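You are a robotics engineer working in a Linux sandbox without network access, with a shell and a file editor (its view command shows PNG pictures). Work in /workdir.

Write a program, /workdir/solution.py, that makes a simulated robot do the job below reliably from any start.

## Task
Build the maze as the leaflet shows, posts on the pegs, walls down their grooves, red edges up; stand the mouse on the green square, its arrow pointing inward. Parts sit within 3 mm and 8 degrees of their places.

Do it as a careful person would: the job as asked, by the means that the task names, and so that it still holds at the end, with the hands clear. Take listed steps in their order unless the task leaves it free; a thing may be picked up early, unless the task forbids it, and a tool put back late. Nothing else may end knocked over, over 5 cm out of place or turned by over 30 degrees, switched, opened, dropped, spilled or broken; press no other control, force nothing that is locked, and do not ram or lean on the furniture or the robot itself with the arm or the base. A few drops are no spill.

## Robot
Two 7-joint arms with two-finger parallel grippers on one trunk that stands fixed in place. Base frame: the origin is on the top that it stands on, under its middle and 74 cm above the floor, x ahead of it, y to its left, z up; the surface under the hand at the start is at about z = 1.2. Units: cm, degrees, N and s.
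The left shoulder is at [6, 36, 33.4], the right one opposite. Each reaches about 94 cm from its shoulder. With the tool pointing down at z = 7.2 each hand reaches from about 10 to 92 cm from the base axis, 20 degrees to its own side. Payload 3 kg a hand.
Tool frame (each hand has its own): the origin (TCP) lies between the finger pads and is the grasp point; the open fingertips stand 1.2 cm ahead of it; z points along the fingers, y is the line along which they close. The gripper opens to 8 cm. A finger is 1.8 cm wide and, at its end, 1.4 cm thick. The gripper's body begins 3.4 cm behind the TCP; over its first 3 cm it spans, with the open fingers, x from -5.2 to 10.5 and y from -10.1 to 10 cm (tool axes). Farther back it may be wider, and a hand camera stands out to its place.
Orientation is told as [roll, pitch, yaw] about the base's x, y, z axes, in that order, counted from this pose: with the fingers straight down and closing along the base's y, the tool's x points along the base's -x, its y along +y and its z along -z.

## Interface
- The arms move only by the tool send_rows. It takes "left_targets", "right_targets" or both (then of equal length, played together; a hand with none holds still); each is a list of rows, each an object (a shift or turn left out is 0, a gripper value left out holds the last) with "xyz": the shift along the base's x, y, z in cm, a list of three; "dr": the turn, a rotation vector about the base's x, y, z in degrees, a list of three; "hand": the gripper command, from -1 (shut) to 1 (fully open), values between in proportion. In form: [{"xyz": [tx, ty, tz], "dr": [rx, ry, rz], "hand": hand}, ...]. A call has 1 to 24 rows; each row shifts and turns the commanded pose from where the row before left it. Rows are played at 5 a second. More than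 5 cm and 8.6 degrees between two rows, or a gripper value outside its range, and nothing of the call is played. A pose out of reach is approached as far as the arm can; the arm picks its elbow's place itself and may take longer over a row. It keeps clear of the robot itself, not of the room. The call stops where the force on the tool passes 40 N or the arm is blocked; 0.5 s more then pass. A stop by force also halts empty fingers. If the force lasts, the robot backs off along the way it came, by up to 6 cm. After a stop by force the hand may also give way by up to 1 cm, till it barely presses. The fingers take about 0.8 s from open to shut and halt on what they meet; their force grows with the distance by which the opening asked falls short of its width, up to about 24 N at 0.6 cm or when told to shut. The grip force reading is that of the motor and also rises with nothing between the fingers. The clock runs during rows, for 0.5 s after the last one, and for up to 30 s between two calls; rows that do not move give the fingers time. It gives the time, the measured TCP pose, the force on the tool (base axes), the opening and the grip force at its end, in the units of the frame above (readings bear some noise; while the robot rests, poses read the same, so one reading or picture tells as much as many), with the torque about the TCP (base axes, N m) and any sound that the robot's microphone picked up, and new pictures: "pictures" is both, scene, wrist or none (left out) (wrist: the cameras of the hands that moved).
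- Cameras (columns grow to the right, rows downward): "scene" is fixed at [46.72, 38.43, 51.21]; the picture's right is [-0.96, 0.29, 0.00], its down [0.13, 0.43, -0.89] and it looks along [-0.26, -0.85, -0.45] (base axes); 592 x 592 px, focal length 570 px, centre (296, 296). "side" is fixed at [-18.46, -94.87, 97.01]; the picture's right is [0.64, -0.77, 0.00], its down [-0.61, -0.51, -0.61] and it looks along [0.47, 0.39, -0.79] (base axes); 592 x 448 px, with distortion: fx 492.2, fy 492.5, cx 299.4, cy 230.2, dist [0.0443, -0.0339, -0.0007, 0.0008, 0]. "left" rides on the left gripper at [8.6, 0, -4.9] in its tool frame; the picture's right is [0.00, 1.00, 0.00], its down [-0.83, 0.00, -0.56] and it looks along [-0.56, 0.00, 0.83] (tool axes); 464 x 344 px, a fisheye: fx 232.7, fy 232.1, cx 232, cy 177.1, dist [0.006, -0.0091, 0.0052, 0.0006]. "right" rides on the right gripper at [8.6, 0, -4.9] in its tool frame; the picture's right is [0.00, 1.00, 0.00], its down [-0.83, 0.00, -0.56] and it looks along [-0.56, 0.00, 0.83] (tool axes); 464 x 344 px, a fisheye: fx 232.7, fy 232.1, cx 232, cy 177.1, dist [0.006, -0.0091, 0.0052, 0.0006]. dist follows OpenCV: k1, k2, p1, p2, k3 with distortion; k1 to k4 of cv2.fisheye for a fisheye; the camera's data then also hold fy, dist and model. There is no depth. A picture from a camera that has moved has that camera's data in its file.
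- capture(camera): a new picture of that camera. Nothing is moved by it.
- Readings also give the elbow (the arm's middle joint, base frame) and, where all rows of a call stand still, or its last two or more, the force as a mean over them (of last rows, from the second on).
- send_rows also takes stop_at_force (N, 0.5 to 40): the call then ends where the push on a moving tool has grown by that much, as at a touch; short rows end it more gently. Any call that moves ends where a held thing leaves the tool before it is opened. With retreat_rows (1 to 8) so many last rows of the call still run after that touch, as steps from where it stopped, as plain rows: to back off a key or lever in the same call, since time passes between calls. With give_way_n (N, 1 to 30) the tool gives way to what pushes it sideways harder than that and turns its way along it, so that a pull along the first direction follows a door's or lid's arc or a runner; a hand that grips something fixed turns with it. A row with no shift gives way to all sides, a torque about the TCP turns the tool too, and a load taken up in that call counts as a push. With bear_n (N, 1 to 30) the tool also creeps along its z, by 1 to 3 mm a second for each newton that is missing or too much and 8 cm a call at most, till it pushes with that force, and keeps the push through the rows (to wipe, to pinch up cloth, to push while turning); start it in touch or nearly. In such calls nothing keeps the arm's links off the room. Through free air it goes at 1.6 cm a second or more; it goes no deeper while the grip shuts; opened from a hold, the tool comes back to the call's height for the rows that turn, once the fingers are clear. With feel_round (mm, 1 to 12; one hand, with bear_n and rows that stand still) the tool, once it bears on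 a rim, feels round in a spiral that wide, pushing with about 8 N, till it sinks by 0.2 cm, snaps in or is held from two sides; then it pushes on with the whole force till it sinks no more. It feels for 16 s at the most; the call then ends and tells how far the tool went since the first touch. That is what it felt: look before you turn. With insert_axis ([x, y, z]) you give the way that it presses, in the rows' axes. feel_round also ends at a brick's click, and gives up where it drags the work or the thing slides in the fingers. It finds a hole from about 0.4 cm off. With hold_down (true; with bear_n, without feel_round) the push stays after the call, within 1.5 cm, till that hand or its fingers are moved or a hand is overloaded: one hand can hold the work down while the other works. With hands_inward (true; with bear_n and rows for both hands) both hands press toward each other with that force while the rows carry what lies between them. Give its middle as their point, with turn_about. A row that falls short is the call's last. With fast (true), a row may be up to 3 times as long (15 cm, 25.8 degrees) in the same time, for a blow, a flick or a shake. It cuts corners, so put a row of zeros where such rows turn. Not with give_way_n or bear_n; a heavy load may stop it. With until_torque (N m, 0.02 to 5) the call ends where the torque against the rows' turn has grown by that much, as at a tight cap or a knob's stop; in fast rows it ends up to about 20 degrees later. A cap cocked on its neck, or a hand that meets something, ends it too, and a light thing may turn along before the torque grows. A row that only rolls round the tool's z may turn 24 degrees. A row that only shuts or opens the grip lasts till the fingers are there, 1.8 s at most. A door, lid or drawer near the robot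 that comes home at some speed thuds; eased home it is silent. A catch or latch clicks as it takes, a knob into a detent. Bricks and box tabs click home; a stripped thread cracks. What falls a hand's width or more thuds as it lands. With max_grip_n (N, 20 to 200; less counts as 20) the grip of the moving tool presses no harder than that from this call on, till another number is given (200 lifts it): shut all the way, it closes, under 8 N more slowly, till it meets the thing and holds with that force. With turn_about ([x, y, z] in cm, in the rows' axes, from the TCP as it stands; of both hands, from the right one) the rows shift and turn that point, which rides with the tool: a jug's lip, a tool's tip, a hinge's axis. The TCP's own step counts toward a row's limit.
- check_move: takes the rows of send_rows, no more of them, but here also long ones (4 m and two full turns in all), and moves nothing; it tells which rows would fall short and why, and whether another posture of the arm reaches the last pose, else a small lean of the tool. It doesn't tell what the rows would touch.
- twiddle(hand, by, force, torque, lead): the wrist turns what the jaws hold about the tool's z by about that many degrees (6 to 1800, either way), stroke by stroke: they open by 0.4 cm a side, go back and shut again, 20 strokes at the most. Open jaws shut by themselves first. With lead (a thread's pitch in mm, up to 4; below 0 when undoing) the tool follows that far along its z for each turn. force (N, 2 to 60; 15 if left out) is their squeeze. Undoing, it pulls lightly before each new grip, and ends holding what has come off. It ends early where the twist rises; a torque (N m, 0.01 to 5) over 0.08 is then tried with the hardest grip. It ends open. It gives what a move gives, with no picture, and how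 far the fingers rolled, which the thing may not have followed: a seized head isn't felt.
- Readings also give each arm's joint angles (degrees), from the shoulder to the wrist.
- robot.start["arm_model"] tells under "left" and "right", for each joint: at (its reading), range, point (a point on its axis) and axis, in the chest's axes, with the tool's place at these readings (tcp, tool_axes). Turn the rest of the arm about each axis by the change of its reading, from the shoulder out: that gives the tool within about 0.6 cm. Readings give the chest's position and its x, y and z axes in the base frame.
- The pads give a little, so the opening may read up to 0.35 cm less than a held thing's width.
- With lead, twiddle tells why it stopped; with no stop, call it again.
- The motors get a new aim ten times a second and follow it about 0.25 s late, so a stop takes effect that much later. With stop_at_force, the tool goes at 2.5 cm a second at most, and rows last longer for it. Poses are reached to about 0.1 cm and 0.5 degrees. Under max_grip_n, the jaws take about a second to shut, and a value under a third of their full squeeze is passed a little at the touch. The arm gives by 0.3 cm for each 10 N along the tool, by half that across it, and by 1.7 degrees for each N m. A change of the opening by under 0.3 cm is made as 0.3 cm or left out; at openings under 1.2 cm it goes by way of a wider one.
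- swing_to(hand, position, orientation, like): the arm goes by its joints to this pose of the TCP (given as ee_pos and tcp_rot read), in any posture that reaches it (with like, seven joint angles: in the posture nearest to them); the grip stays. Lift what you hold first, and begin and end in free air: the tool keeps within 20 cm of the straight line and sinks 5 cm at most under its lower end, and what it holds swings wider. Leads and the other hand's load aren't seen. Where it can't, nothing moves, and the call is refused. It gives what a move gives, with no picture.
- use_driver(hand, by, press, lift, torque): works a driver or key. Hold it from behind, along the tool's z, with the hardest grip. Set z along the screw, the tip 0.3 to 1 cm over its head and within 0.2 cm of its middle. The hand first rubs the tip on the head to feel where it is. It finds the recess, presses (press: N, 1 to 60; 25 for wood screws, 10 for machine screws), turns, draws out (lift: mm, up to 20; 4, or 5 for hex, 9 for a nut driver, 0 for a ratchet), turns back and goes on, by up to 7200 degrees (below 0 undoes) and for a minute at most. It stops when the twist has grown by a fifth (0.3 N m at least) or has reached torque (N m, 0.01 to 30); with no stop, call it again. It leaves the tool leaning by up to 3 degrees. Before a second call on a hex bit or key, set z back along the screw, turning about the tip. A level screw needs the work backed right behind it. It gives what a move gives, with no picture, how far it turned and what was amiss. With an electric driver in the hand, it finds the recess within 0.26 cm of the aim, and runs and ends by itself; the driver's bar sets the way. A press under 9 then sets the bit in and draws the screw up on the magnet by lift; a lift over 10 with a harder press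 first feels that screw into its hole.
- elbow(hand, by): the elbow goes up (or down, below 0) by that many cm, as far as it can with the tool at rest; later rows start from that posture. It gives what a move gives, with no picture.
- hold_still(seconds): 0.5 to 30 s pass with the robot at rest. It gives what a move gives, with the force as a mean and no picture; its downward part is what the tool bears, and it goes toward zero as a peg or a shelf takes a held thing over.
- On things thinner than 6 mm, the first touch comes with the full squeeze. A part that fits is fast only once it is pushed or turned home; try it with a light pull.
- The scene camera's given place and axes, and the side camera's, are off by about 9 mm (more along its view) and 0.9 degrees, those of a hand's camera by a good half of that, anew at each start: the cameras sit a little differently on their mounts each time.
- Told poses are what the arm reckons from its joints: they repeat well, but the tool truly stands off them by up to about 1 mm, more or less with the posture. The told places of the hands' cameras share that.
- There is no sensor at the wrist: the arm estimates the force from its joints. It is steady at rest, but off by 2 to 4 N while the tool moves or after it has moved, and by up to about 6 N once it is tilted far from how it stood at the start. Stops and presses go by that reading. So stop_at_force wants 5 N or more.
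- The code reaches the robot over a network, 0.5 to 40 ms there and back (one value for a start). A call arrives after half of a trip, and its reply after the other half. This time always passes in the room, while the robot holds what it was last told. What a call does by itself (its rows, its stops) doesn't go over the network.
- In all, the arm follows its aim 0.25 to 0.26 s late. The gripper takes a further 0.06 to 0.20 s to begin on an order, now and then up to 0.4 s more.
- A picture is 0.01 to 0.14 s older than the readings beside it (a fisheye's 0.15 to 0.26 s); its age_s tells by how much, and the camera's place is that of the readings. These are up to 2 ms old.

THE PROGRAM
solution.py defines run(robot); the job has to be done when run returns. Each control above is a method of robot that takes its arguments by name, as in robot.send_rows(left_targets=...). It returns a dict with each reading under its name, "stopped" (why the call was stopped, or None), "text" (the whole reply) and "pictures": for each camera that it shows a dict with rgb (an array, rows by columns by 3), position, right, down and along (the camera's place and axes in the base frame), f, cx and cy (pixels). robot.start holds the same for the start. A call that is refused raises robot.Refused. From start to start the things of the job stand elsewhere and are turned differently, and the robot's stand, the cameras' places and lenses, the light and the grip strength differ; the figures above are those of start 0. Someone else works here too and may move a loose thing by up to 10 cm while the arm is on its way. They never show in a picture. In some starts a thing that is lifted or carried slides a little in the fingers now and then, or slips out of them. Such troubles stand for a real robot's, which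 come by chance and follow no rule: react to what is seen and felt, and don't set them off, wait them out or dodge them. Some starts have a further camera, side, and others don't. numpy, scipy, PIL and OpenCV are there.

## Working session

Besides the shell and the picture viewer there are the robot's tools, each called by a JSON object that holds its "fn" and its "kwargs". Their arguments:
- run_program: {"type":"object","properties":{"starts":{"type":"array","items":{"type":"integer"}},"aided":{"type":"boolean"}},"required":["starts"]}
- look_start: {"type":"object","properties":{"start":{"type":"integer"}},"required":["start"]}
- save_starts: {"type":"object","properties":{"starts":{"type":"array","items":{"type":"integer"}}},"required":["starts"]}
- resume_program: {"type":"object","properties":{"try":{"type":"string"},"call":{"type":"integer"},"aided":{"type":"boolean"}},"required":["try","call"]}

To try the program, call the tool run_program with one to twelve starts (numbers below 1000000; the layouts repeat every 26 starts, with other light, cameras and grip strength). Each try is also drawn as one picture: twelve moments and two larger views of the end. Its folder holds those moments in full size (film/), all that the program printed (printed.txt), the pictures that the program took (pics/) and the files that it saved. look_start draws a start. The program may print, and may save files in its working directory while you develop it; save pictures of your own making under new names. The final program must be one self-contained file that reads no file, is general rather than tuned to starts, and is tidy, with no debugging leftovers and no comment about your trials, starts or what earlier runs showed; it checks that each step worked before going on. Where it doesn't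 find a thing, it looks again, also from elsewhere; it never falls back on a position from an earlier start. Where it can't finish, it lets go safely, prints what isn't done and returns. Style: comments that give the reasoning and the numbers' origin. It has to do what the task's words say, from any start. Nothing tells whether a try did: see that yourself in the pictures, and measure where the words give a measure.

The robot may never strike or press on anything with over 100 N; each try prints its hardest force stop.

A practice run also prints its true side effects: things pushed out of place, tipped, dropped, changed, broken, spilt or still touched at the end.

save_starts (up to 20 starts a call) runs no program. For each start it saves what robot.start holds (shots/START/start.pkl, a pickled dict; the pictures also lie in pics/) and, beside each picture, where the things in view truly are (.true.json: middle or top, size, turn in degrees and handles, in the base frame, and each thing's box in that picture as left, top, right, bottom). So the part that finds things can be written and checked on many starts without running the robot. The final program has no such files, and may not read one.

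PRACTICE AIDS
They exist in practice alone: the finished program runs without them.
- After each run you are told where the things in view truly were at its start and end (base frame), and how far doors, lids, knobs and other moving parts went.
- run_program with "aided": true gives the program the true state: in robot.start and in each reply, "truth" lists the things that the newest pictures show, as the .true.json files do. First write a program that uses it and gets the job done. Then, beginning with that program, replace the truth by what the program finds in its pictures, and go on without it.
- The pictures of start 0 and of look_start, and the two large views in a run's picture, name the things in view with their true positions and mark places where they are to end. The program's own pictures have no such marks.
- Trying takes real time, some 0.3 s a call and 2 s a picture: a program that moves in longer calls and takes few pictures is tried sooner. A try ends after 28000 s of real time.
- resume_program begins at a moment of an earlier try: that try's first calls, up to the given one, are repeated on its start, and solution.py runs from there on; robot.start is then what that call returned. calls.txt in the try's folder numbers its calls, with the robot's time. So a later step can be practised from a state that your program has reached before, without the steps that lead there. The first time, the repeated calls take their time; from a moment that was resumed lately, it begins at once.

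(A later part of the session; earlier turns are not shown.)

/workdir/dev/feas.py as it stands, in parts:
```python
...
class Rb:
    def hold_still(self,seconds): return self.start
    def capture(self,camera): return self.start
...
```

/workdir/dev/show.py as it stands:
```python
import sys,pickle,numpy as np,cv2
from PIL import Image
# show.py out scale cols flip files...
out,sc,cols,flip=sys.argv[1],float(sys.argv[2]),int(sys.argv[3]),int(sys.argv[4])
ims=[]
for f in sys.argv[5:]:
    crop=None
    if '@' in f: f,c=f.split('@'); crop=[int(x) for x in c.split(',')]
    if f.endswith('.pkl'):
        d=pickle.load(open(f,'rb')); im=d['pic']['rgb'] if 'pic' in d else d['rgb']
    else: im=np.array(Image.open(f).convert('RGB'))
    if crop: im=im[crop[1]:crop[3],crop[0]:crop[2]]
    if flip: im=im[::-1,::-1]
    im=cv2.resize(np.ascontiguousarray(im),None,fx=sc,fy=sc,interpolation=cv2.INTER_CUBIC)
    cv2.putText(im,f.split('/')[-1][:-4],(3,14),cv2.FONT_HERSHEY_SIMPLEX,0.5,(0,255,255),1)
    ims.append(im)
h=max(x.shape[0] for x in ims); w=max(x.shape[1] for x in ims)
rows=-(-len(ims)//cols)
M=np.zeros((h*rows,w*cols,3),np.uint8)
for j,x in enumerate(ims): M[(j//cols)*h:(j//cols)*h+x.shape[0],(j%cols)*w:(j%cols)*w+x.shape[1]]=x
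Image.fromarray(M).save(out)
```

{"fn": "run_program", "kwargs": {"starts": [1040,1041,1042,1043,1044,1045,1046,1047,1048,1049,1050,1051]}}

```text
start 1040: the program ran to its end; ended at 787 s after 535 calls; force stops 0; side effects: none; picture: runs/041_start1040/film.png
truly, at the start (base frame, cm): maze post middle [51.6, -80.0, 1.8], turned -19.0 degrees; maze post middle [30.4, -25.6, 1.8], turned -57.0 degrees; maze post middle [20.8, -73.6, 1.8], turned 103.0 degrees; maze post middle [54.2, -19.0, 1.8], turned 35.0 degrees; maze post middle [46.2, -94.4, 1.8], turned 18.0 degrees; maze post middle [50.4, -22.0, 1.8], turned 39.0 degrees; maze wall middle [6.1, -19.0, 1.8], turned 135.0 degrees; maze wall middle [48.0, -73.2, 1.8], turned 56.0 degrees; maze wall middle [17.7, -8.3, 1.8], turned -4.0 degrees; maze wall middle [13.3, -65.3, 1.8], turned 90.0 degrees; maze wall middle [17.5, -24.5, 1.8], turned 141.0 degrees; maze wall middle [18.6, -88.2, 1.8], turned -62.0 degrees; maze wall middle [30.4, -7.7, 1.8], turned -13.0 degrees; maze wall middle [31.6, -79.3, 1.8], turned -105.0 degrees; maze wall middle [34.8, -14.9, 1.8], turned 140.0 degrees; robot mouse middle [7.3, -73.3, 1.1], turned -149.0 degrees
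truly, at the end (base frame, cm): maze post middle [31.6, -48.6, 3.0], turned 90.0 degrees; maze post middle [41.2, -58.2, 3.0], turned -89.0 degrees; maze post middle [41.2, -48.6, 3.0], turned 90.0 degrees; maze post middle [31.6, -58.2, 3.0], turned -180.0 degrees; maze post middle [31.6, -39.0, 3.0], turned 0.0 degrees; maze post middle [41.2, -39.0, 3.0], turned 90.0 degrees; maze wall middle [22.0, -53.4, 3.0], turned -90.0 degrees; maze wall middle [41.2, -53.4, 3.0], turned 90.0 degrees; maze wall middle [22.0, -43.8, 3.0], turned -90.0 degrees; maze wall middle [31.7, -63.0, 3.0], turned 90.0 degrees; maze wall middle [22.1, -62.9, 3.0], turned -90.0 degrees; maze wall middle [36.4, -48.6, 3.0], turned 0.0 degrees; maze wall middle [26.9, -39.0, 3.0], turned 0.0 degrees; maze wall middle [46.0, -58.2, 3.0], turned -180.0 degrees; maze wall middle [36.5, -39.0, 3.0], turned -180.0 degrees; robot mouse middle [26.7, -34.2, 2.3], turned -90.0 degrees

start 1041: the program ran to its end; ended at 1194 s after 802 calls; force stops 1, the hardest at 40 N; side effects: none; picture: runs/041_start1041/film.png
truly, at the start (base frame, cm): maze post middle [44.6, -68.7, 1.8], turned 136.0 degrees; maze post middle [27.7, 9.9, 1.8], turned 32.0 degrees; maze post middle [62.3, -66.6, 1.8], turned 107.0 degrees; maze post middle [31.4, 5.4, 1.8], turned 47.0 degrees; maze post middle [19.5, -80.8, 1.8], turned -136.0 degrees; maze post middle [26.7, -13.8, 1.8], turned -78.0 degrees; maze wall middle [35.0, -14.5, 1.8], turned -41.0 degrees; maze wall middle [11.0, -57.7, 1.8], turned -72.0 degrees; maze wall middle [47.1, -11.3, 1.8], turned 12.0 degrees; maze wall middle [29.9, -74.5, 1.8], turned 122.0 degrees; maze wall middle [51.4, -5.0, 1.8], turned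 -11.0 degrees; maze wall middle [14.3, -80.9, 1.8], turned 78.0 degrees; maze wall middle [26.0, -7.1, 1.8], turned 63.0 degrees; maze wall middle [40.4, -73.6, 1.8], turned 86.0 degrees; maze wall middle [40.6, 1.4, 1.8], turned -150.0 degrees; robot mouse middle [40.2, -87.8, 1.1], turned -97.0 degrees
truly, at the end (base frame, cm): maze post middle [31.6, -38.6, 3.0], turned -180.0 degrees; maze post middle [41.2, -38.6, 3.0], turned 90.0 degrees; maze post middle [41.2, -48.2, 3.0], turned 0.0 degrees; maze post middle [31.6, -29.0, 3.0], turned 0.0 degrees; maze post middle [31.6, -48.2, 3.0], turned -90.0 degrees; maze post middle [41.2, -29.0, 3.0], turned -90.0 degrees; maze wall middle [22.0, -33.8, 3.0], turned -90.0 degrees; maze wall middle [22.0, -43.3, 3.0], turned -90.0 degrees; maze wall middle [46.0, -48.2, 3.0], turned 0.0 degrees; maze wall middle [26.8, -29.0, 3.0], turned 180.0 degrees; maze wall middle [36.5, -38.7, 3.0], turned 0.0 degrees; maze wall middle [31.7, -53.0, 3.0], turned 90.0 degrees; maze wall middle [36.5, -29.1, 3.0], turned 0.0 degrees; maze wall middle [41.2, -43.5, 3.0], turned -90.0 degrees; maze wall middle [22.0, -53.0, 3.0], turned -90.0 degrees; robot mouse middle [26.8, -24.3, 2.3], turned -90.0 degrees

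start 1042: the program ran to its end; ended at 819 s after 583 calls; force stops 0; side effects: none; picture: runs/041_start1042/film.png
truly, at the start (base frame, cm): maze post middle [40.6, -70.0, 1.8], turned 122.0 degrees; maze post middle [10.6, -3.2, 1.8], turned -163.0 degrees; maze post middle [28.6, -71.4, 1.8], turned 68.0 degrees; maze post middle [10.8, -22.0, 1.8], turned 42.0 degrees; maze post middle [49.4, -59.3, 1.8], turned 151.0 degrees; maze post middle [17.4, -2.2, 1.8], turned 179.0 degrees; maze wall middle [8.7, -8.3, 1.8], turned -11.0 degrees; maze wall middle [17.3, -31.3, 1.8], turned -100.0 degrees; maze wall middle [16.9, 7.6, 1.8], turned 149.0 degrees; maze wall middle [40.1, -56.6, 1.8], turned -124.0 degrees; maze wall middle [45.8, 12.8, 1.8], turned 117.0 degrees; maze wall middle [13.0, -48.0, 1.8], turned -165.0 degrees; maze wall middle [29.6, 3.0, 1.8], turned -90.0 degrees; maze wall middle [27.6, -63.5, 1.8], turned -39.0 degrees; maze wall middle [45.8, -1.2, 1.8], turned -179.0 degrees; robot mouse middle [10.6, -61.8, 1.1], turned -145.0 degrees
truly, at the end (base frame, cm): maze post middle [31.6, -38.2, 3.0], turned 180.0 degrees; maze post middle [41.2, -19.0, 3.0], turned 0.0 degrees; maze post middle [31.6, -19.0, 3.0], turned 90.0 degrees; maze post middle [41.2, -28.6, 3.0], turned 0.0 degrees; maze post middle [31.6, -28.6, 3.0], turned -93.0 degrees; maze post middle [41.2, -38.2, 3.0], turned 0.0 degrees; maze wall middle [22.0, -43.0, 3.0], turned -90.0 degrees; maze wall middle [22.0, -33.4, 3.0], turned -90.0 degrees; maze wall middle [26.8, -19.0, 3.0], turned 180.0 degrees; maze wall middle [36.4, -19.0, 3.0], turned -180.0 degrees; maze wall middle [41.2, -33.5, 3.0], turned 90.0 degrees; maze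 wall middle [22.1, -23.9, 3.0], turned -90.0 degrees; maze wall middle [45.9, -38.2, 3.0], turned 180.0 degrees; maze wall middle [31.6, -43.0, 3.0], turned -90.0 degrees; maze wall middle [36.4, -28.7, 3.0], turned -180.0 degrees; robot mouse middle [26.7, -14.2, 2.3], turned -90.0 degrees

start 1043: the program ran to its end; ended at 642 s after 483 calls; force stops 0; side effects: none; picture: runs/041_start1043/film.png
truly, at the start (base frame, cm): maze post middle [41.2, -63.4, 1.8], turned -50.0 degrees; maze post middle [24.4, -12.2, 1.8], turned -148.0 degrees; maze post middle [39.3, -68.0, 1.8], turned 151.0 degrees; maze post middle [15.4, -2.8, 1.8], turned 150.0 degrees; maze post middle [18.8, -60.3, 1.8], turned -123.0 degrees; maze post middle [35.0, 5.9, 1.8], turned -99.0 degrees; maze wall middle [64.6, -8.7, 1.8], turned 9.0 degrees; maze wall middle [39.0, -77.2, 1.8], turned -3.0 degrees; maze wall middle [49.6, 2.2, 1.8], turned 49.0 degrees; maze wall middle [13.1, -73.1, 1.8], turned 48.0 degrees; maze wall middle [57.9, -17.7, 1.8], turned 27.0 degrees; maze wall middle [53.0, -72.4, 1.8], turned -102.0 degrees; maze wall middle [17.2, -20.8, 1.8], turned -122.0 degrees; maze wall middle [32.3, -86.3, 1.8], turned 27.0 degrees; maze wall middle [25.3, 0.9, 1.8], turned 28.0 degrees; robot mouse middle [21.3, -66.8, 1.1], turned -81.0 degrees
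truly, at the end (base frame, cm): maze post middle [31.6, -48.2, 3.0], turned 0.0 degrees; maze post middle [41.2, -38.6, 3.0], turned -176.0 degrees; maze post middle [31.6, -29.0, 3.0], turned -180.0 degrees; maze post middle [41.2, -29.0, 3.0], turned 0.0 degrees; maze post middle [41.2, -48.2, 3.0], turned 0.0 degrees; maze post middle [31.6, -38.6, 3.0], turned 180.0 degrees; maze wall middle [41.3, -43.4, 3.0], turned 90.0 degrees; maze wall middle [46.1, -48.2, 3.0], turned 0.0 degrees; maze wall middle [36.4, -38.7, 3.0], turned 0.0 degrees; maze wall middle [36.5, -29.0, 3.0], turned 180.0 degrees; maze wall middle [22.1, -53.0, 3.0], turned -90.0 degrees; maze wall middle [26.8, -29.0, 3.0], turned 0.0 degrees; maze wall middle [22.0, -43.4, 3.0], turned 90.0 degrees; maze wall middle [22.0, -33.7, 3.0], turned 91.0 degrees; maze wall middle [31.6, -53.0, 3.0], turned -90.0 degrees; robot mouse middle [26.8, -24.1, 2.3], turned -90.0 degrees

start 1044: the program ran to its end; ended at 654 s after 494 calls; force stops 0; side effects: none; picture: runs/041_start1044/film.png
truly, at the start (base frame, cm): maze post middle [26.9, -58.7, 1.8], turned -43.0 degrees; maze post middle [24.6, 12.3, 1.8], turned 84.0 degrees; maze post middle [36.4, -62.6, 1.8], turned 163.0 degrees; maze post middle [15.6, 24.4, 1.8], turned 121.0 degrees; maze post middle [29.5, -54.2, 1.8], turned -23.0 degrees; maze post middle [21.1, 23.0, 1.8], turned -140.0 degrees; maze wall middle [16.7, -11.8, 1.8], turned -177.0 degrees; maze wall middle [41.0, -45.6, 1.8], turned -167.0 degrees; maze wall middle [38.2, 9.9, 1.8], turned -151.0 degrees; maze wall middle [43.4, -55.6, 1.8], turned -121.0 degrees; maze wall middle [34.5, 22.1, 1.8], turned -142.0 degrees; maze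 wall middle [26.6, -50.5, 1.8], turned -173.0 degrees; maze wall middle [47.1, 18.4, 1.8], turned -87.0 degrees; maze wall middle [48.8, -66.2, 1.8], turned -170.0 degrees; maze wall middle [14.7, 1.8, 1.8], turned -85.0 degrees; robot mouse middle [57.9, -44.4, 1.1], turned 101.0 degrees
truly, at the end (base frame, cm): maze post middle [31.6, -9.0, 3.0], turned 2.0 degrees; maze post middle [31.6, -28.2, 3.0], turned 0.0 degrees; maze post middle [41.2, -28.2, 3.0], turned 5.0 degrees; maze post middle [41.2, -9.0, 3.0], turned 89.0 degrees; maze post middle [41.2, -18.6, 3.0], turned 1.0 degrees; maze post middle [31.6, -18.6, 3.0], turned -88.0 degrees; maze wall middle [31.7, -33.0, 3.0], turned -90.0 degrees; maze wall middle [36.5, -8.9, 3.0], turned 179.0 degrees; maze wall middle [46.0, -28.2, 3.0], turned 179.0 degrees; maze wall middle [26.8, -8.9, 3.0], turned 0.0 degrees; maze wall middle [41.2, -23.3, 3.0], turned -91.0 degrees; maze wall middle [22.0, -33.0, 3.0], turned -90.0 degrees; maze wall middle [36.4, -18.5, 3.0], turned 0.0 degrees; maze wall middle [22.0, -23.4, 3.0], turned -90.0 degrees; maze wall middle [22.0, -13.8, 3.0], turned 90.0 degrees; robot mouse middle [26.9, -4.1, 2.3], turned -90.0 degrees

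start 1045: the program ran to its end; ended at 667 s after 495 calls; force stops 0; side effects: none; picture: runs/041_start1045/film.png
truly, at the start (base frame, cm): maze post middle [41.8, -52.3, 1.8], turned 157.0 degrees; maze post middle [53.5, -5.0, 1.8], turned 71.0 degrees; maze post middle [5.7, -59.5, 1.8], turned 101.0 degrees; maze post middle [28.3, -3.8, 1.8], turned -62.0 degrees; maze post middle [24.7, -75.7, 1.8], turned 76.0 degrees; maze post middle [38.2, -0.7, 1.8], turned -132.0 degrees; maze wall middle [20.2, -3.0, 1.8], turned 175.0 degrees; maze wall middle [26.4, -56.2, 1.8], turned 177.0 degrees; maze wall middle [59.4, 7.0, 1.8], turned 12.0 degrees; maze wall middle [12.1, -23.7, 1.8], turned 137.0 degrees; maze wall middle [30.6, 3.7, 1.8], turned -52.0 degrees; maze wall middle [41.1, -73.5, 1.8], turned 9.0 degrees; maze wall middle [43.5, 2.9, 1.8], turned -94.0 degrees; maze wall middle [17.8, -46.8, 1.8], turned -125.0 degrees; maze wall middle [29.8, 12.6, 1.8], turned -134.0 degrees; robot mouse middle [39.0, -62.1, 1.1], turned 129.0 degrees
truly, at the end (base frame, cm): maze post middle [41.2, -38.2, 3.0], turned 3.0 degrees; maze post middle [41.2, -28.6, 3.0], turned -91.0 degrees; maze post middle [41.2, -19.0, 3.0], turned -180.0 degrees; maze post middle [31.6, -28.6, 3.0], turned -178.0 degrees; maze post middle [31.6, -19.0, 3.0], turned 179.0 degrees; maze post middle [31.6, -38.2, 3.0], turned 180.0 degrees; maze wall middle [36.4, -19.0, 3.0], turned 0.0 degrees; maze wall middle [22.0, -43.0, 3.0], turned 90.0 degrees; maze wall middle [36.3, -28.5, 3.0], turned 180.0 degrees; maze wall middle [22.1, -23.8, 3.0], turned 90.0 degrees; maze wall middle [26.8, -19.0, 3.0], turned -180.0 degrees; maze wall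 middle [31.6, -43.0, 3.0], turned -90.0 degrees; maze wall middle [41.2, -33.4, 3.0], turned 90.0 degrees; maze wall middle [22.0, -33.4, 3.0], turned 90.0 degrees; maze wall middle [46.1, -38.2, 3.0], turned 0.0 degrees; robot mouse middle [26.7, -14.0, 2.3], turned -90.0 degrees

start 1046: the program ran to its end; ended at 871 s after 597 calls; force stops 0; side effects: none; picture: runs/041_start1046/film.png
truly, at the start (base frame, cm): maze post middle [38.5, -30.8, 1.8], turned -105.0 degrees; maze post middle [13.5, 10.3, 1.8], turned -35.0 degrees; maze post middle [31.7, -47.6, 1.8], turned 44.0 degrees; maze post middle [16.0, -0.4, 1.8], turned -158.0 degrees; maze post middle [13.5, -20.3, 1.8], turned 107.0 degrees; maze post middle [9.6, 24.1, 1.8], turned -96.0 degrees; maze wall middle [25.8, 33.2, 1.8], turned -106.0 degrees; maze wall middle [52.8, -35.4, 1.8], turned 23.0 degrees; maze wall middle [7.3, 15.3, 1.8], turned -169.0 degrees; maze wall middle [25.1, -26.5, 1.8], turned -100.0 degrees; maze wall middle [42.6, 38.8, 1.8], turned 23.0 degrees; maze wall middle [9.7, -12.0, 1.8], turned 126.0 degrees; maze wall middle [55.9, 31.5, 1.8], turned -142.0 degrees; maze wall middle [25.1, -35.9, 1.8], turned -40.0 degrees; maze wall middle [33.1, 32.0, 1.8], turned 153.0 degrees; robot mouse middle [45.0, -24.8, 1.1], turned -82.0 degrees
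truly, at the end (base frame, cm): maze post middle [31.6, 1.4, 3.0], turned 175.0 degrees; maze post middle [31.6, -8.2, 3.0], turned -90.0 degrees; maze post middle [41.2, 11.0, 3.0], turned 85.0 degrees; maze post middle [31.6, 11.0, 3.0], turned -180.0 degrees; maze post middle [41.2, -8.2, 3.0], turned 0.0 degrees; maze post middle [41.2, 1.4, 3.0], turned 90.0 degrees; maze wall middle [22.1, -13.0, 3.0], turned 90.0 degrees; maze wall middle [46.0, -8.2, 3.0], turned 0.0 degrees; maze wall middle [31.7, -12.9, 3.0], turned -90.0 degrees; maze wall middle [22.0, -3.4, 3.0], turned 90.0 degrees; maze wall middle [36.5, 1.3, 3.0], turned 0.0 degrees; maze wall middle [41.2, -3.5, 3.0], turned -90.0 degrees; maze wall middle [22.0, 6.1, 3.0], turned -90.0 degrees; maze wall middle [36.3, 11.1, 3.0], turned 1.0 degrees; maze wall middle [26.8, 11.0, 3.0], turned -180.0 degrees; robot mouse middle [26.8, 15.9, 2.3], turned -90.0 degrees

start 1047: the program ran to its end; ended at 1098 s after 707 calls; force stops 0; side effects: none; picture: runs/041_start1047/film.png
truly, at the start (base frame, cm): maze post middle [15.4, -74.5, 1.8], turned 95.0 degrees; maze post middle [9.5, -19.2, 1.8], turned 163.0 degrees; maze post middle [15.9, -50.4, 1.8], turned -67.0 degrees; maze post middle [11.7, -6.3, 1.8], turned 96.0 degrees; maze post middle [53.1, -64.6, 1.8], turned 69.0 degrees; maze post middle [56.3, 6.4, 1.8], turned 13.0 degrees; maze wall middle [31.4, 1.7, 1.8], turned -2.0 degrees; maze wall middle [16.1, -67.8, 1.8], turned -70.0 degrees; maze wall middle [14.6, 15.8, 1.8], turned 136.0 degrees; maze wall middle [22.0, -62.2, 1.8], turned -77.0 degrees; maze wall middle [51.4, 0.7, 1.8], turned -98.0 degrees; maze wall middle [40.2, -74.3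, 1.8], turned 61.0 degrees; maze wall middle [44.2, 7.6, 1.8], turned 69.0 degrees; maze wall middle [32.7, -53.0, 1.8], turned -28.0 degrees; maze wall middle [39.8, -2.1, 1.8], turned -13.0 degrees; robot mouse middle [53.3, -57.5, 1.1], turned -120.0 degrees
truly, at the end (base frame, cm): maze post middle [31.6, -19.0, 3.0], turned -180.0 degrees; maze post middle [41.2, -28.6, 3.0], turned 90.0 degrees; maze post middle [41.2, -19.0, 3.0], turned 0.0 degrees; maze post middle [41.2, -38.2, 3.0], turned 95.0 degrees; maze post middle [31.6, -28.6, 3.0], turned 89.0 degrees; maze post middle [31.6, -38.2, 3.0], turned 0.0 degrees; maze wall middle [31.7, -43.0, 3.0], turned -90.0 degrees; maze wall middle [22.0, -33.4, 3.0], turned 90.0 degrees; maze wall middle [36.5, -19.0, 3.0], turned 0.0 degrees; maze wall middle [22.0, -23.8, 3.0], turned 90.0 degrees; maze wall middle [36.4, -28.7, 3.0], turned 0.0 degrees; maze wall middle [26.8, -19.0, 3.0], turned 0.0 degrees; maze wall middle [46.0, -38.1, 3.0], turned 180.0 degrees; maze wall middle [22.0, -43.0, 3.0], turned -90.0 degrees; maze wall middle [41.2, -33.3, 3.0], turned 90.0 degrees; robot mouse middle [26.9, -14.2, 2.3], turned -90.0 degrees

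start 1048: the program ran to its end; ended at 787 s after 547 calls; force stops 0; side effects: none; picture: runs/041_start1048/film.png
truly, at the start (base frame, cm): maze post middle [51.2, -69.7, 1.8], turned 179.0 degrees; maze post middle [35.8, 5.9, 1.8], turned 21.0 degrees; maze post middle [8.2, -69.1, 1.8], turned 162.0 degrees; maze post middle [11.3, -6.2, 1.8], turned 3.0 degrees; maze post middle [33.8, -62.6, 1.8], turned -8.0 degrees; maze post middle [25.7, 3.6, 1.8], turned 153.0 degrees; maze wall middle [16.2, -22.2, 1.8], turned -79.0 degrees; maze wall middle [34.5, -84.4, 1.8], turned 170.0 degrees; maze wall middle [34.1, -7.8, 1.8], turned -142.0 degrees; maze wall middle [37.0, -75.0, 1.8], turned -140.0 degrees; maze wall middle [4.0, -18.5, 1.8], turned -94.0 degrees; maze wall middle [17.4, -47.5, 1.8], turned -42.0 degrees; maze wall middle [45.0, -2.0, 1.8], turned 99.0 degrees; maze wall middle [16.8, -62.3, 1.8], turned 169.0 degrees; maze wall middle [47.1, -11.2, 1.8], turned -31.0 degrees; robot mouse middle [60.8, -69.3, 1.1], turned 43.0 degrees
truly, at the end (base frame, cm): maze post middle [31.6, -38.6, 3.0], turned -90.0 degrees; maze post middle [31.6, -29.0, 3.0], turned -89.0 degrees; maze post middle [41.2, -29.0, 3.0], turned -89.0 degrees; maze post middle [41.2, -48.2, 3.0], turned -1.0 degrees; maze post middle [41.2, -38.6, 3.0], turned -180.0 degrees; maze post middle [31.6, -48.2, 3.0], turned 90.0 degrees; maze wall middle [22.0, -33.8, 3.0], turned -90.0 degrees; maze wall middle [36.4, -38.6, 3.0], turned 180.0 degrees; maze wall middle [26.8, -29.1, 3.0], turned 180.0 degrees; maze wall middle [46.1, -48.2, 3.0], turned 180.0 degrees; maze wall middle [22.0, -53.0, 3.0], turned 90.0 degrees; maze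 wall middle [22.1, -43.4, 3.0], turned -90.0 degrees; maze wall middle [41.3, -43.4, 3.0], turned -90.0 degrees; maze wall middle [36.4, -29.0, 3.0], turned 180.0 degrees; maze wall middle [31.6, -53.0, 3.0], turned -90.0 degrees; robot mouse middle [27.0, -24.2, 2.3], turned -91.0 degrees

start 1049: the program ran to its end; ended at 642 s after 489 calls; force stops 0; side effects: none; picture: runs/041_start1049/film.png
truly, at the start (base frame, cm): maze post middle [32.3, -38.1, 1.8], turned 38.0 degrees; maze post middle [32.5, 30.9, 1.8], turned 31.0 degrees; maze post middle [34.9, -32.3, 1.8], turned -77.0 degrees; maze post middle [34.2, 42.7, 1.8], turned -129.0 degrees; maze post middle [29.9, -27.4, 1.8], turned 157.0 degrees; maze post middle [14.9, 20.7, 1.8], turned -174.0 degrees; maze wall middle [39.9, 49.3, 1.8], turned -54.0 degrees; maze wall middle [37.7, -26.8, 1.8], turned -172.0 degrees; maze wall middle [21.1, 41.5, 1.8], turned 172.0 degrees; maze wall middle [32.1, -21.6, 1.8], turned 167.0 degrees; maze wall middle [40.1, 36.5, 1.8], turned -166.0 degrees; maze wall middle [50.8, -39.7, 1.8], turned 82.0 degrees; maze wall middle [64.4, 28.3, 1.8], turned 69.0 degrees; maze wall middle [36.6, -43.6, 1.8], turned -95.0 degrees; maze wall middle [32.1, 26.0, 1.8], turned 172.0 degrees; robot mouse middle [12.3, -18.3, 1.1], turned 88.0 degrees
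truly, at the end (base frame, cm): maze post middle [41.2, 11.0, 3.0], turned -4.0 degrees; maze post middle [31.6, 11.0, 3.0], turned 92.0 degrees; maze post middle [31.6, 1.4, 3.0], turned 0.0 degrees; maze post middle [41.2, 1.4, 3.0], turned 90.0 degrees; maze post middle [41.2, -8.2, 3.0], turned 179.0 degrees; maze post middle [31.6, -8.2, 3.0], turned -90.0 degrees; maze wall middle [22.0, -13.1, 3.0], turned 90.0 degrees; maze wall middle [46.0, -8.2, 3.0], turned 0.0 degrees; maze wall middle [22.0, 6.2, 3.0], turned 90.0 degrees; maze wall middle [36.4, 11.1, 3.0], turned -180.0 degrees; maze wall middle [31.6, -12.9, 3.0], turned 90.0 degrees; maze wall middle [36.5, 1.4, 3.0], turned 0.0 degrees; maze wall middle [22.0, -3.4, 3.0], turned 90.0 degrees; maze wall middle [26.8, 11.0, 3.0], turned 180.0 degrees; maze wall middle [41.2, -3.4, 3.0], turned 90.0 degrees; robot mouse middle [26.8, 15.7, 2.3], turned -90.0 degrees

start 1050: the program ran to its end; ended at 2807 s after 2075 calls; force stops 0; side effects: mz mouse is still touched; picture: runs/041_start1050/film.png
truly, at the start (base frame, cm): maze post middle [52.2, -78.1, 1.8], turned -73.0 degrees; maze post middle [16.6, -49.3, 1.8], turned -116.0 degrees; maze post middle [9.5, -66.7, 1.8], turned 4.0 degrees; maze post middle [46.3, -3.6, 1.8], turned -52.0 degrees; maze post middle [13.0, -71.6, 1.8], turned 107.0 degrees; maze post middle [48.9, -13.6, 1.8], turned 159.0 degrees; maze wall middle [19.2, -24.3, 1.8], turned -23.0 degrees; maze wall middle [42.4, -79.8, 1.8], turned 100.0 degrees; maze wall middle [33.0, -22.3, 1.8], turned -37.0 degrees; maze wall middle [12.9, -82.0, 1.8], turned 134.0 degrees; maze wall middle [32.6, -11.6, 1.8], turned -166.0 degrees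; maze wall middle [60.8, -75.4, 1.8], turned 59.0 degrees; maze wall middle [44.4, -25.2, 1.8], turned -164.0 degrees; maze wall middle [23.3, -87.5, 1.8], turned 43.0 degrees; maze wall middle [42.7, -12.5, 1.8], turned 120.0 degrees; robot mouse middle [33.0, -82.5, 1.1], turned -28.0 degrees
truly, at the end (base frame, cm): maze post middle [31.6, -39.0, 3.0], turned -1.0 degrees; maze post middle [41.2, -58.2, 3.0], turned 179.0 degrees; maze post middle [41.2, -48.6, 3.0], turned 90.0 degrees; maze post middle [31.6, -48.6, 3.0], turned -90.0 degrees; maze post middle [41.2, -39.0, 3.0], turned -180.0 degrees; maze post middle [31.6, -58.2, 3.0], turned -90.0 degrees; maze wall middle [22.0, -63.0, 3.0], turned -90.0 degrees; maze wall middle [36.3, -48.6, 3.0], turned -180.0 degrees; maze wall middle [22.0, -43.8, 3.0], turned -90.0 degrees; maze wall middle [46.0, -58.2, 3.0], turned 180.0 degrees; maze wall middle [31.6, -62.9, 3.0], turned 90.0 degrees; maze wall middle [22.0, -53.3, 3.0], turned 90.0 degrees; maze wall middle [36.5, -39.0, 3.0], turned 180.0 degrees; maze wall middle [41.3, -53.4, 3.0], turned 90.0 degrees; maze wall middle [26.8, -39.0, 3.0], turned 0.0 degrees; robot mouse middle [20.7, -75.4, 49.0], turned -25.0 degrees
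Not finished: no mouse is within reach. Still to be put in: mouse at [(0.5, 0.5)]

start 1051: the program ran to its end; ended at 709 s after 513 calls; force stops 0; side effects: none; picture: runs/041_start1051/film.png
truly, at the start (base frame, cm): maze post middle [39.4, -32.1, 1.8], turned 148.0 degrees; maze post middle [34.0, 32.2, 1.8], turned 27.0 degrees; maze post middle [16.9, -30.7, 1.8], turned -3.0 degrees; maze post middle [48.6, 37.2, 1.8], turned 15.0 degrees; maze post middle [39.7, -37.7, 1.8], turned 51.0 degrees; maze post middle [29.6, 35.5, 1.8], turned -137.0 degrees; maze wall middle [39.3, 33.9, 1.8], turned 107.0 degrees; maze wall middle [52.5, -37.7, 1.8], turned 8.0 degrees; maze wall middle [16.6, 28.5, 1.8], turned 76.0 degrees; maze wall middle [12.2, -16.6, 1.8], turned -101.0 degrees; maze wall middle [47.0, 28.7, 1.8], turned -94.0 degrees; maze wall middle [31.3, -26.6, 1.8], turned -94.0 degrees; maze wall middle [11.1, 13.3, 1.8], turned 50.0 degrees; maze wall middle [45.7, -27.1, 1.8], turned 91.0 degrees; maze wall middle [57.0, 28.0, 1.8], turned -93.0 degrees; robot mouse middle [41.5, -44.1, 1.1], turned -132.0 degrees
truly, at the end (base frame, cm): maze post middle [31.6, 1.4, 3.0], turned -90.0 degrees; maze post middle [31.6, 11.0, 3.0], turned -90.0 degrees; maze post middle [41.2, 1.4, 3.0], turned -179.0 degrees; maze post middle [41.2, -8.2, 3.0], turned -91.0 degrees; maze post middle [31.6, -8.2, 3.0], turned 90.0 degrees; maze post middle [41.2, 11.0, 3.0], turned -90.0 degrees; maze wall middle [31.6, -12.9, 3.0], turned 90.0 degrees; maze wall middle [26.9, 11.0, 3.0], turned -180.0 degrees; maze wall middle [22.0, -3.4, 3.0], turned -90.0 degrees; maze wall middle [22.0, -13.0, 3.0], turned 90.0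 degrees; maze wall middle [46.0, -8.2, 3.0], turned 180.0 degrees; maze wall middle [41.3, -3.4, 3.0], turned -90.0 degrees; maze wall middle [36.4, 11.1, 3.0], turned 180.0 degrees; maze wall middle [36.4, 1.4, 3.0], turned -180.0 degrees; maze wall middle [22.0, 6.2, 3.0], turned 90.0 degrees; robot mouse middle [26.7, 15.9, 2.3], turned -90.0 degrees
```

```bash
cd /workdir && ls runs/041_start1050 && head -c 900 runs/041_start1050/calls.txt; echo; sed -n 470,474p runs/041_start1050/calls.txt | cut -c1-250; ls runs/041_start1050/pics | wc -l; ls runs/041_start1050/pics | sed -n '130,136p'; grep -n -i "stop" runs/041_start1041/calls.txt | grep -v "stop_at_force" | cut -c1-260 | head
```

```text
calls.txt
film
film.png
pics
printed.txt
solution.py
1 1.0 s hold_still
2 1.0 s capture
3 2.1 s hold_still
4 2.1 s capture
5 3.2 s send_rows
6 3.9 s send_rows
7 5.3 s send_rows
8 8.3 s swing_to
9 11.2 s swing_to
10 12.9 s swing_to
11 14.7 s swing_to
12 15.7 s hold_still
13 15.7 s capture
14 17.5 s swing_to
15 18.5 s hold_still
16 18.5 s capture
17 20.5 s swing_to
18 21.5 s hold_still
19 21.5 s capture
20 22.8 s swing_to
21 23.8 s hold_still
22 23.8 s capture
23 26.6 s swing_to
24 27.6 s hold_still
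25 27.6 s capture
26 31.1 s swing_to
27 32.1 s hold_still
28 32.1 s capture
29 35.3 s swing_to
30 37.1 s swing_to
31 38.1 s hold_still
32 38.1 s capture
33 40.4 s swing_to
34 41.7 s swing_to
35 44.6 s swing_to
36 45.6 s hold_still
37 45.6 s capture
38 49.7 s send_rows
39 53.0 s swing_to
40 54.9 s swing_to
41 56.2 s swing_to
42 57.2 s hold_still
43 57.2 s capture
44 57.3 s check_move
45 58.2 s send_rows
46 60.2 s send_rows
47 61.1 s send_rows
48 6
470 615.5 s send_rows
471 616.5 s hold_still
472 616.5 s capture
473 618.5 s send_rows
474 621.0 s swing_to
828
1187_right.png
1211_right.json
1211_right.png
1215_right.json
1215_right.png
1220_right.json
1220_right.png
```

View /workdir/runs/041_start1050/film.png

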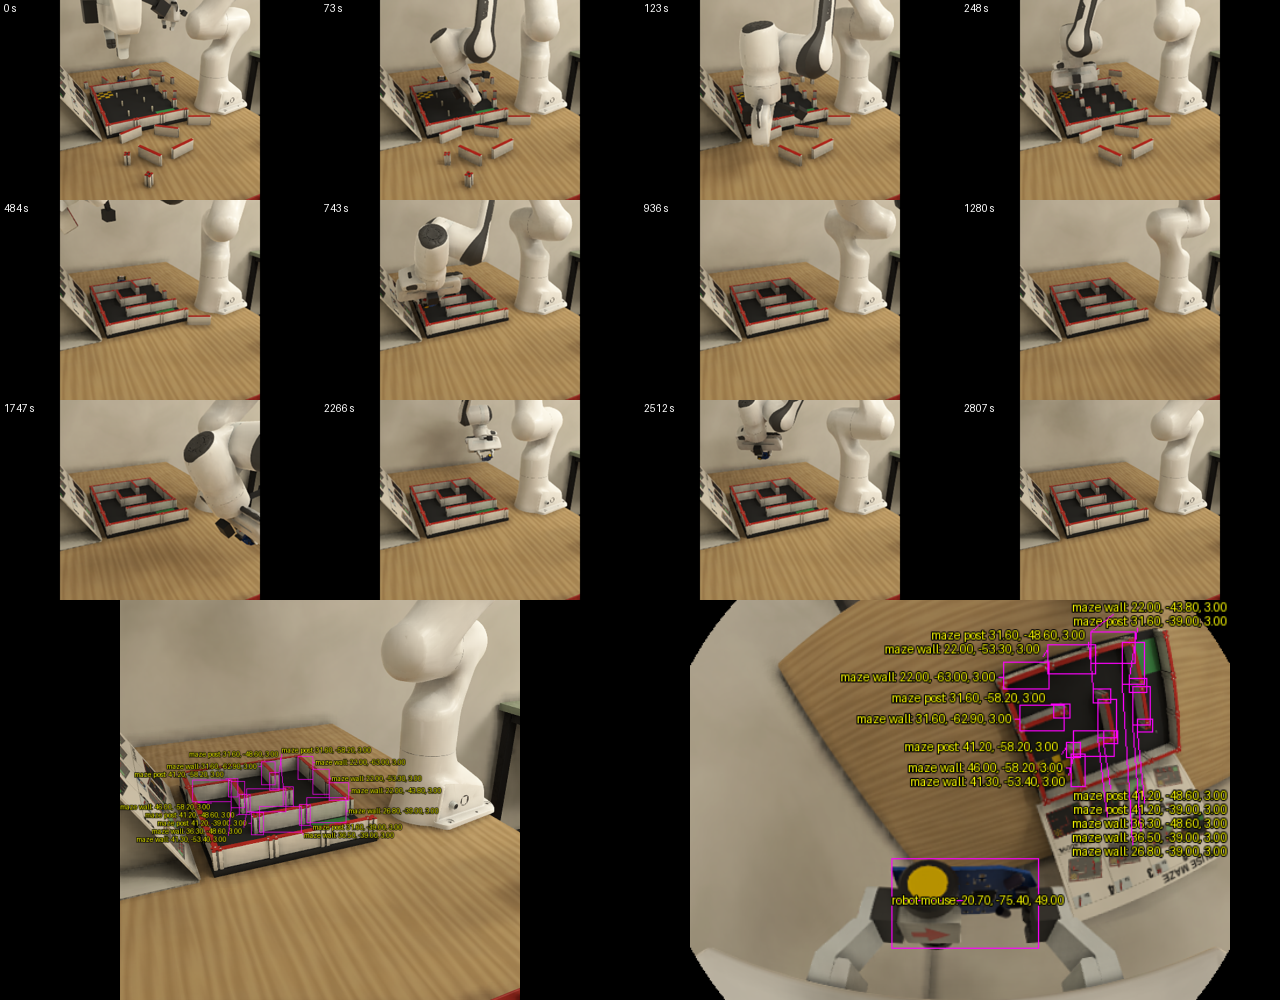

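```bash
cd /workdir && awk '$2>740 && $2<900' runs/041_start1050/calls.txt | awk '{printf "%s:%s:%s ", $1,$2,substr($4,1,5)}'; echo; cat runs/041_start1050/pics/1211_right.json | head -c 600
```

```text
558:741.0:hold_ 559:741.0:captu 560:742.8:send_ 561:744.2:swing 562:745.2:hold_ 563:745.2:captu 564:747.0:send_ 565:748.1:swing 566:749.1:hold_ 567:749.2:captu 568:750.7:send_ 569:753.4:swing 570:754.4:hold_ 571:754.4:captu 572:756.8:send_ 573:758.5:swing 574:759.5:hold_ 575:759.5:captu 576:761.6:send_ 577:762.3:swing 578:763.3:hold_ 579:763.3:captu 580:765.0:send_ 581:770.4:swing 582:772.3:swing 583:774.6:swing 584:776.2:swing 585:779.0:swing 586:780.0:hold_ 587:780.0:captu 588:781.3:send_ 589:784.3:swing 590:785.4:swing 591:786.4:hold_ 592:786.4:captu 593:788.1:send_ 594:790.3:swing 595:791.3:hold_ 596:791.4:captu 597:793.3:send_ 598:795.4:swing 599:796.5:hold_ 600:796.5:captu 601:797.2:send_ 602:799.2:swing 603:800.2:hold_ 604:800.2:captu 605:800.9:send_ 606:802.9:swing 607:803.9:hold_ 608:803.9:captu 609:807.1:send_ 610:809.4:swing 611:810.4:hold_ 612:810.4:captu 613:812.4:send_ 614:815.3:swing 615:816.3:hold_ 616:816.3:captu 617:817.9:send_ 618:819.7:swing 619:820.7:hold_ 620:820.7:captu 621:822.5:send_ 622:823.6:swing 623:824.6:hold_ 624:824.6:captu 625:826.5:send_ 626:828.7:swing 627:829.7:hold_ 628:829.7:captu 629:832.0:send_ 630:833.6:swing 631:834.6:hold_ 632:834.6:captu 633:836.5:send_ 634:837.3:swing 635:838.4:hold_ 636:838.4:captu 637:840.2:send_ 638:841.5:swing 639:843.1:swing 640:844.2:swing 641:845.2:hold_ 642:845.2:captu 643:846.5:send_ 644:849.2:swing 645:850.5:swing 646:852.7:swing 647:853.9:swing 648:856.2:swing 649:857.2:hold_ 650:857.2:captu 651:859.2:send_ 652:860.4:swing 653:861.4:hold_ 654:861.4:captu 655:863.0:send_ 656:864.2:swing 657:865.2:hold_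 658:865.2:captu 659:866.9:send_ 660:868.7:swing 661:869.7:hold_ 662:869.7:captu 663:871.9:send_ 664:877.6:swing 665:879.5:swing 666:881.9:swing 667:882.9:hold_ 668:882.9:captu 669:884.5:send_ 670:885.8:swing 671:886.8:hold_ 672:886.8:captu 673:888.6:send_ 674:896.1:swing 675:898.1:swing 
{"position": [12.38, -96.34, 35.33], "right": [-0.4962, 0.8682, 0.0021], "down": [0.8682, 0.4962, -0.0023], "along": [-0.003, 0.0006, -1.0], "f": 232.7, "cx": 232.0, "cy": 177.1, "fy": 232.1, "dist": [0.006, -0.0091, 0.0052, 0.0006], "model": "fisheye", "age_s": 0.158}
```

```bash
cd /workdir && awk '$1>=500 && $1<560' runs/041_start1050/calls.txt | awk '{printf "%s:%s:%s ", $1,$2,substr($4,1,5)}'; echo; cd runs/041_start1050/pics && f=$(ls | grep -E '^5[1-6][0-9]_.*png' | head -12); echo $f; cd /workdir; python dev/show.py view/a.png 0.7 4 0 $(for x in $f; do echo runs/041_start1050/pics/$x; done)
```

```text
500:648.6:send_ 501:649.5:swing 502:650.5:hold_ 503:650.5:captu 504:652.0:send_ 505:653.4:swing 506:654.4:hold_ 507:654.4:captu 508:656.1:send_ 509:657.6:swing 510:658.6:hold_ 511:658.6:captu 512:660.5:send_ 513:661.7:swing 514:662.7:hold_ 515:662.8:captu 516:664.8:send_ 517:665.9:swing 518:666.9:hold_ 519:666.9:captu 520:668.6:send_ 521:671.0:swing 522:672.0:hold_ 523:672.0:captu 524:673.8:send_ 525:675.5:swing 526:676.5:hold_ 527:676.5:captu 528:678.5:send_ 529:679.6:swing 530:680.6:hold_ 531:680.6:captu 532:682.7:send_ 533:684.6:swing 534:685.6:hold_ 535:685.6:captu 536:687.6:send_ 537:694.8:swing 538:697.0:swing 539:698.1:swing 540:699.5:swing 541:702.0:swing 542:704.4:swing 543:705.5:hold_ 544:705.5:captu 545:707.3:send_ 546:720.5:swing 547:723.2:swing 548:724.7:swing 549:727.0:swing 550:729.4:swing 551:730.8:swing 552:732.3:swing 553:735.7:swing 554:736.7:hold_ 555:736.7:captu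 556:738.4:send_ 557:740.0:swing 558:741.0:hold_ 559:741.0:captu 
512_right.png 519_right.png 525_right.png 529_right.png 534_right.png 545_right.png 549_right.png 553_right.png 557_right.png 561_right.png 565_right.png 569_right.png
```

View /workdir/view/a.png

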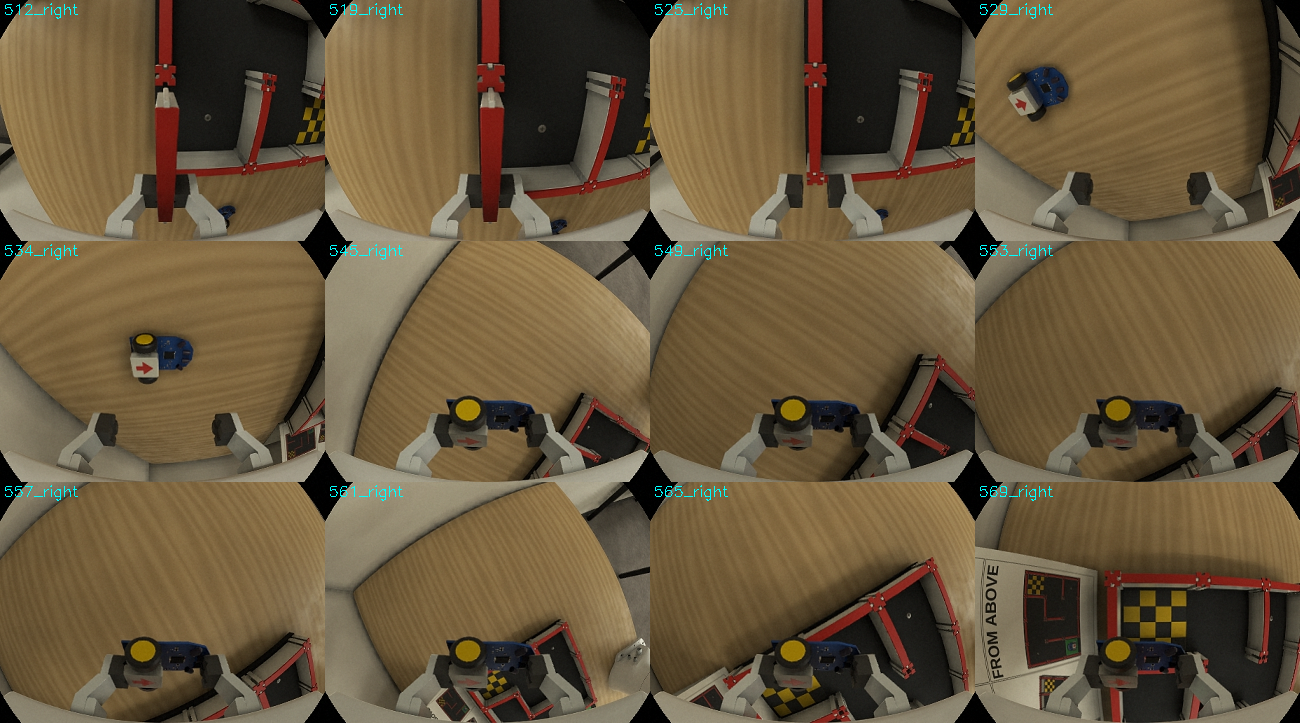

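```bash
cd /workdir && awk '$1>=478 && $1<504' runs/041_start1050/calls.txt | awk '{printf "%s:%s:%s ", $1,$2,substr($4,1,5)}'; echo; cp solution.py dev/final_041.py; cat > solution.py <<'E'
def run(robot):
    r = robot.start
    print(r['text'][:900])
    r = robot.hold_still(seconds=0.5)
    print({k: v for k, v in r.items() if k.startswith('right')})
    robot.capture(camera='right')
E
python dev/show.py view/a.png 2.2 2 0 runs/041_start1050/pics/534_right.png@110,100,370,344 runs/041_start1050/pics/545_right.png@110,180,370,344
```

```text
478:624.0:send_ 479:625.3:swing 480:626.3:hold_ 481:626.3:captu 482:626.4:check 483:627.3:send_ 484:629.2:send_ 485:630.8:send_ 486:632.3:send_ 487:633.0:send_ 488:634.1:send_ 489:636.5:swing 490:637.5:hold_ 491:637.5:captu 492:639.1:send_ 493:640.2:swing 494:641.3:hold_ 495:641.3:captu 496:643.2:send_ 497:645.0:swing 498:646.0:hold_ 499:646.0:captu 500:648.6:send_ 501:649.5:swing 502:650.5:hold_ 503:650.5:captu 
```

View /workdir/view/a.png

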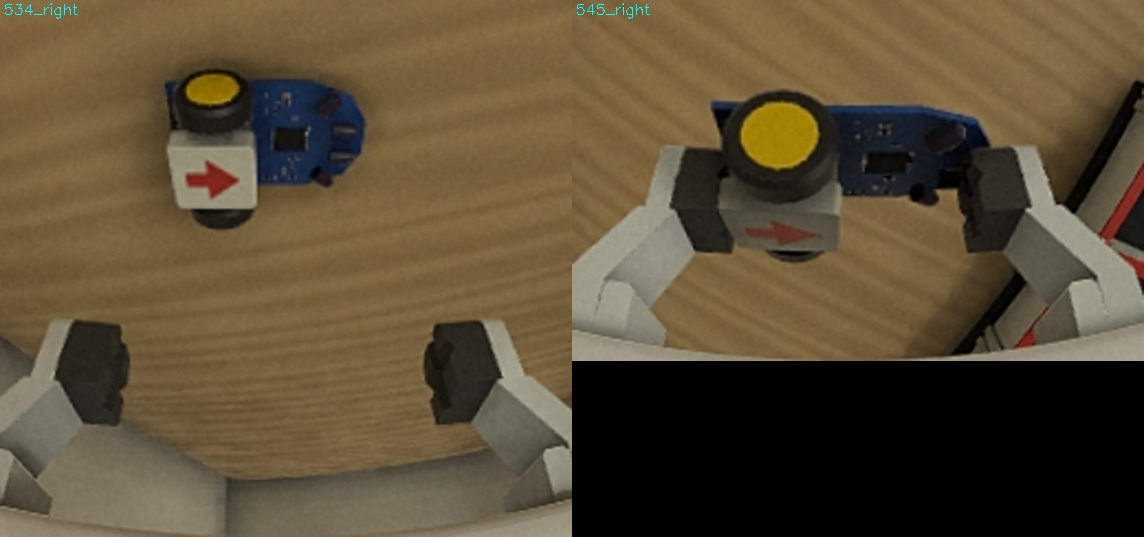

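{"fn": "resume_program", "kwargs": {"try": "041_start1050", "call": 485}}

```text
start 1050: the program ran to its end; ended at 611 s after 2 calls; force stops 0; side effects: none; picture: runs/042_start1050/film.png
truly, at the start (base frame, cm): maze post middle [52.2, -78.1, 1.8], turned -73.0 degrees; maze post middle [16.6, -49.3, 1.8], turned -116.0 degrees; maze post middle [9.5, -66.7, 1.8], turned 4.0 degrees; maze post middle [46.3, -3.6, 1.8], turned -52.0 degrees; maze post middle [13.0, -71.6, 1.8], turned 107.0 degrees; maze post middle [48.9, -13.6, 1.8], turned 159.0 degrees; maze wall middle [19.2, -24.3, 1.8], turned -23.0 degrees; maze wall middle [42.4, -79.8, 1.8], turned 100.0 degrees; maze wall middle [33.0, -22.3, 1.8], turned -37.0 degrees; maze wall middle [12.9, -82.0, 1.8], turned 134.0 degrees; maze wall middle [32.6, -11.6, 1.8], turned -166.0 degrees; maze wall middle [60.8, -75.4, 1.8], turned 59.0 degrees; maze wall middle [44.4, -25.2, 1.8], turned -164.0 degrees; maze wall middle [23.3, -87.5, 1.8], turned 43.0 degrees; maze wall middle [42.7, -12.5, 1.8], turned 120.0 degrees; robot mouse middle [33.0, -82.5, 1.1], turned -28.0 degrees
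truly, at the end (base frame, cm): maze post middle [31.6, -39.0, 3.0], turned 0.0 degrees; maze post middle [41.2, -58.2, 3.0], turned -180.0 degrees; maze post middle [41.2, -48.6, 3.0], turned 90.0 degrees; maze post middle [31.6, -48.6, 3.0], turned -90.0 degrees; maze post middle [41.2, -39.0, 3.0], turned -180.0 degrees; maze post middle [31.6, -58.2, 3.0], turned -90.0 degrees; maze wall middle [22.0, -63.0, 3.0], turned -90.0 degrees; maze wall middle [36.0, -48.6, 4.8], turned -179.0 degrees; maze wall middle [22.0, -44.5, 4.9], turned -90.0 degrees; maze wall middle [46.0, -58.2, 3.0], turned -180.0 degrees; maze wall middle [31.6, -62.9, 3.0], turned 90.0 degrees; maze wall middle [22.0, -53.4, 3.0], turned 90.0 degrees; maze wall middle [36.4, -39.0, 3.0], turned -180.0 degrees; maze wall middle [41.2, -53.4, 3.0], turned 90.0 degrees; maze wall middle [26.8, -39.0, 3.0], turned 0.0 degrees; robot mouse middle [33.0, -82.5, 1.1], turned -28.0 degrees
t: 610.1
left_ee_pos: [20.4, 75.37, 49.47]
left_tcp_rot: [-0.1, -0.2, 24.9]
left_wrist_force: [0.8, -0.9, 0.1]
left_mean force: [0.72, -0.92, 0.13]
left_ft_torque: [0.16, 0.0, 0.22]
left_grip_width: 8.0
left_finger_force: 0.0
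left_joint angles: [-65.6, -25.1, -3.5, 120.4, -1.2, 84.6, -43.7]
left_elbow: [3.09, 30.8, 65.51]
right_ee_pos: [25.79, -88.69, 1.56]
right_tcp_rot: [0.0, -9.6, -17.3]
right_wrist_force: [1.2, -2.8, 2.0]
right_mean force: [1.32, -2.59, 2.04]
right_ft_torque: [0.04, 0.18, 0.08]
right_grip_width: 0.0
right_finger_force: 19.0
right_joint angles: [-62.9, 35.1, -4.7, 123.6, 34.3, 17.9, -81.7]
right_elbow: [16.8, -58.49, 54.5]
right joints allow a turn about the tool's z of: [220.0, -190.0]
chest position: [-0.02, 0.0, 33.39]
chest axes: [[1.0, 0.0, 0.0], [0.0, 1.0, 0.0], [0.0, 0.0, 1.0]]
{'right_ee_pos': [25.78, -88.69, 1.56], 'right_tcp_rot': [0.0, -9.6, -17.3], 'right_wrist_force': [1.2, -2.8, 2.1], 'right_mean force': [1.26, -2.79, 2.06], 'right_ft_torque': [0.04, 0.21, 0.08], 'right_grip_width': 0.0, 'right_finger_force': 18.5, 'right_joint angles': [-62.9, 35.1, -4.7, 123.6, 34.3, 17.9, -81.7], 'right_elbow': [16.8, -58.49, 54.5]}
```

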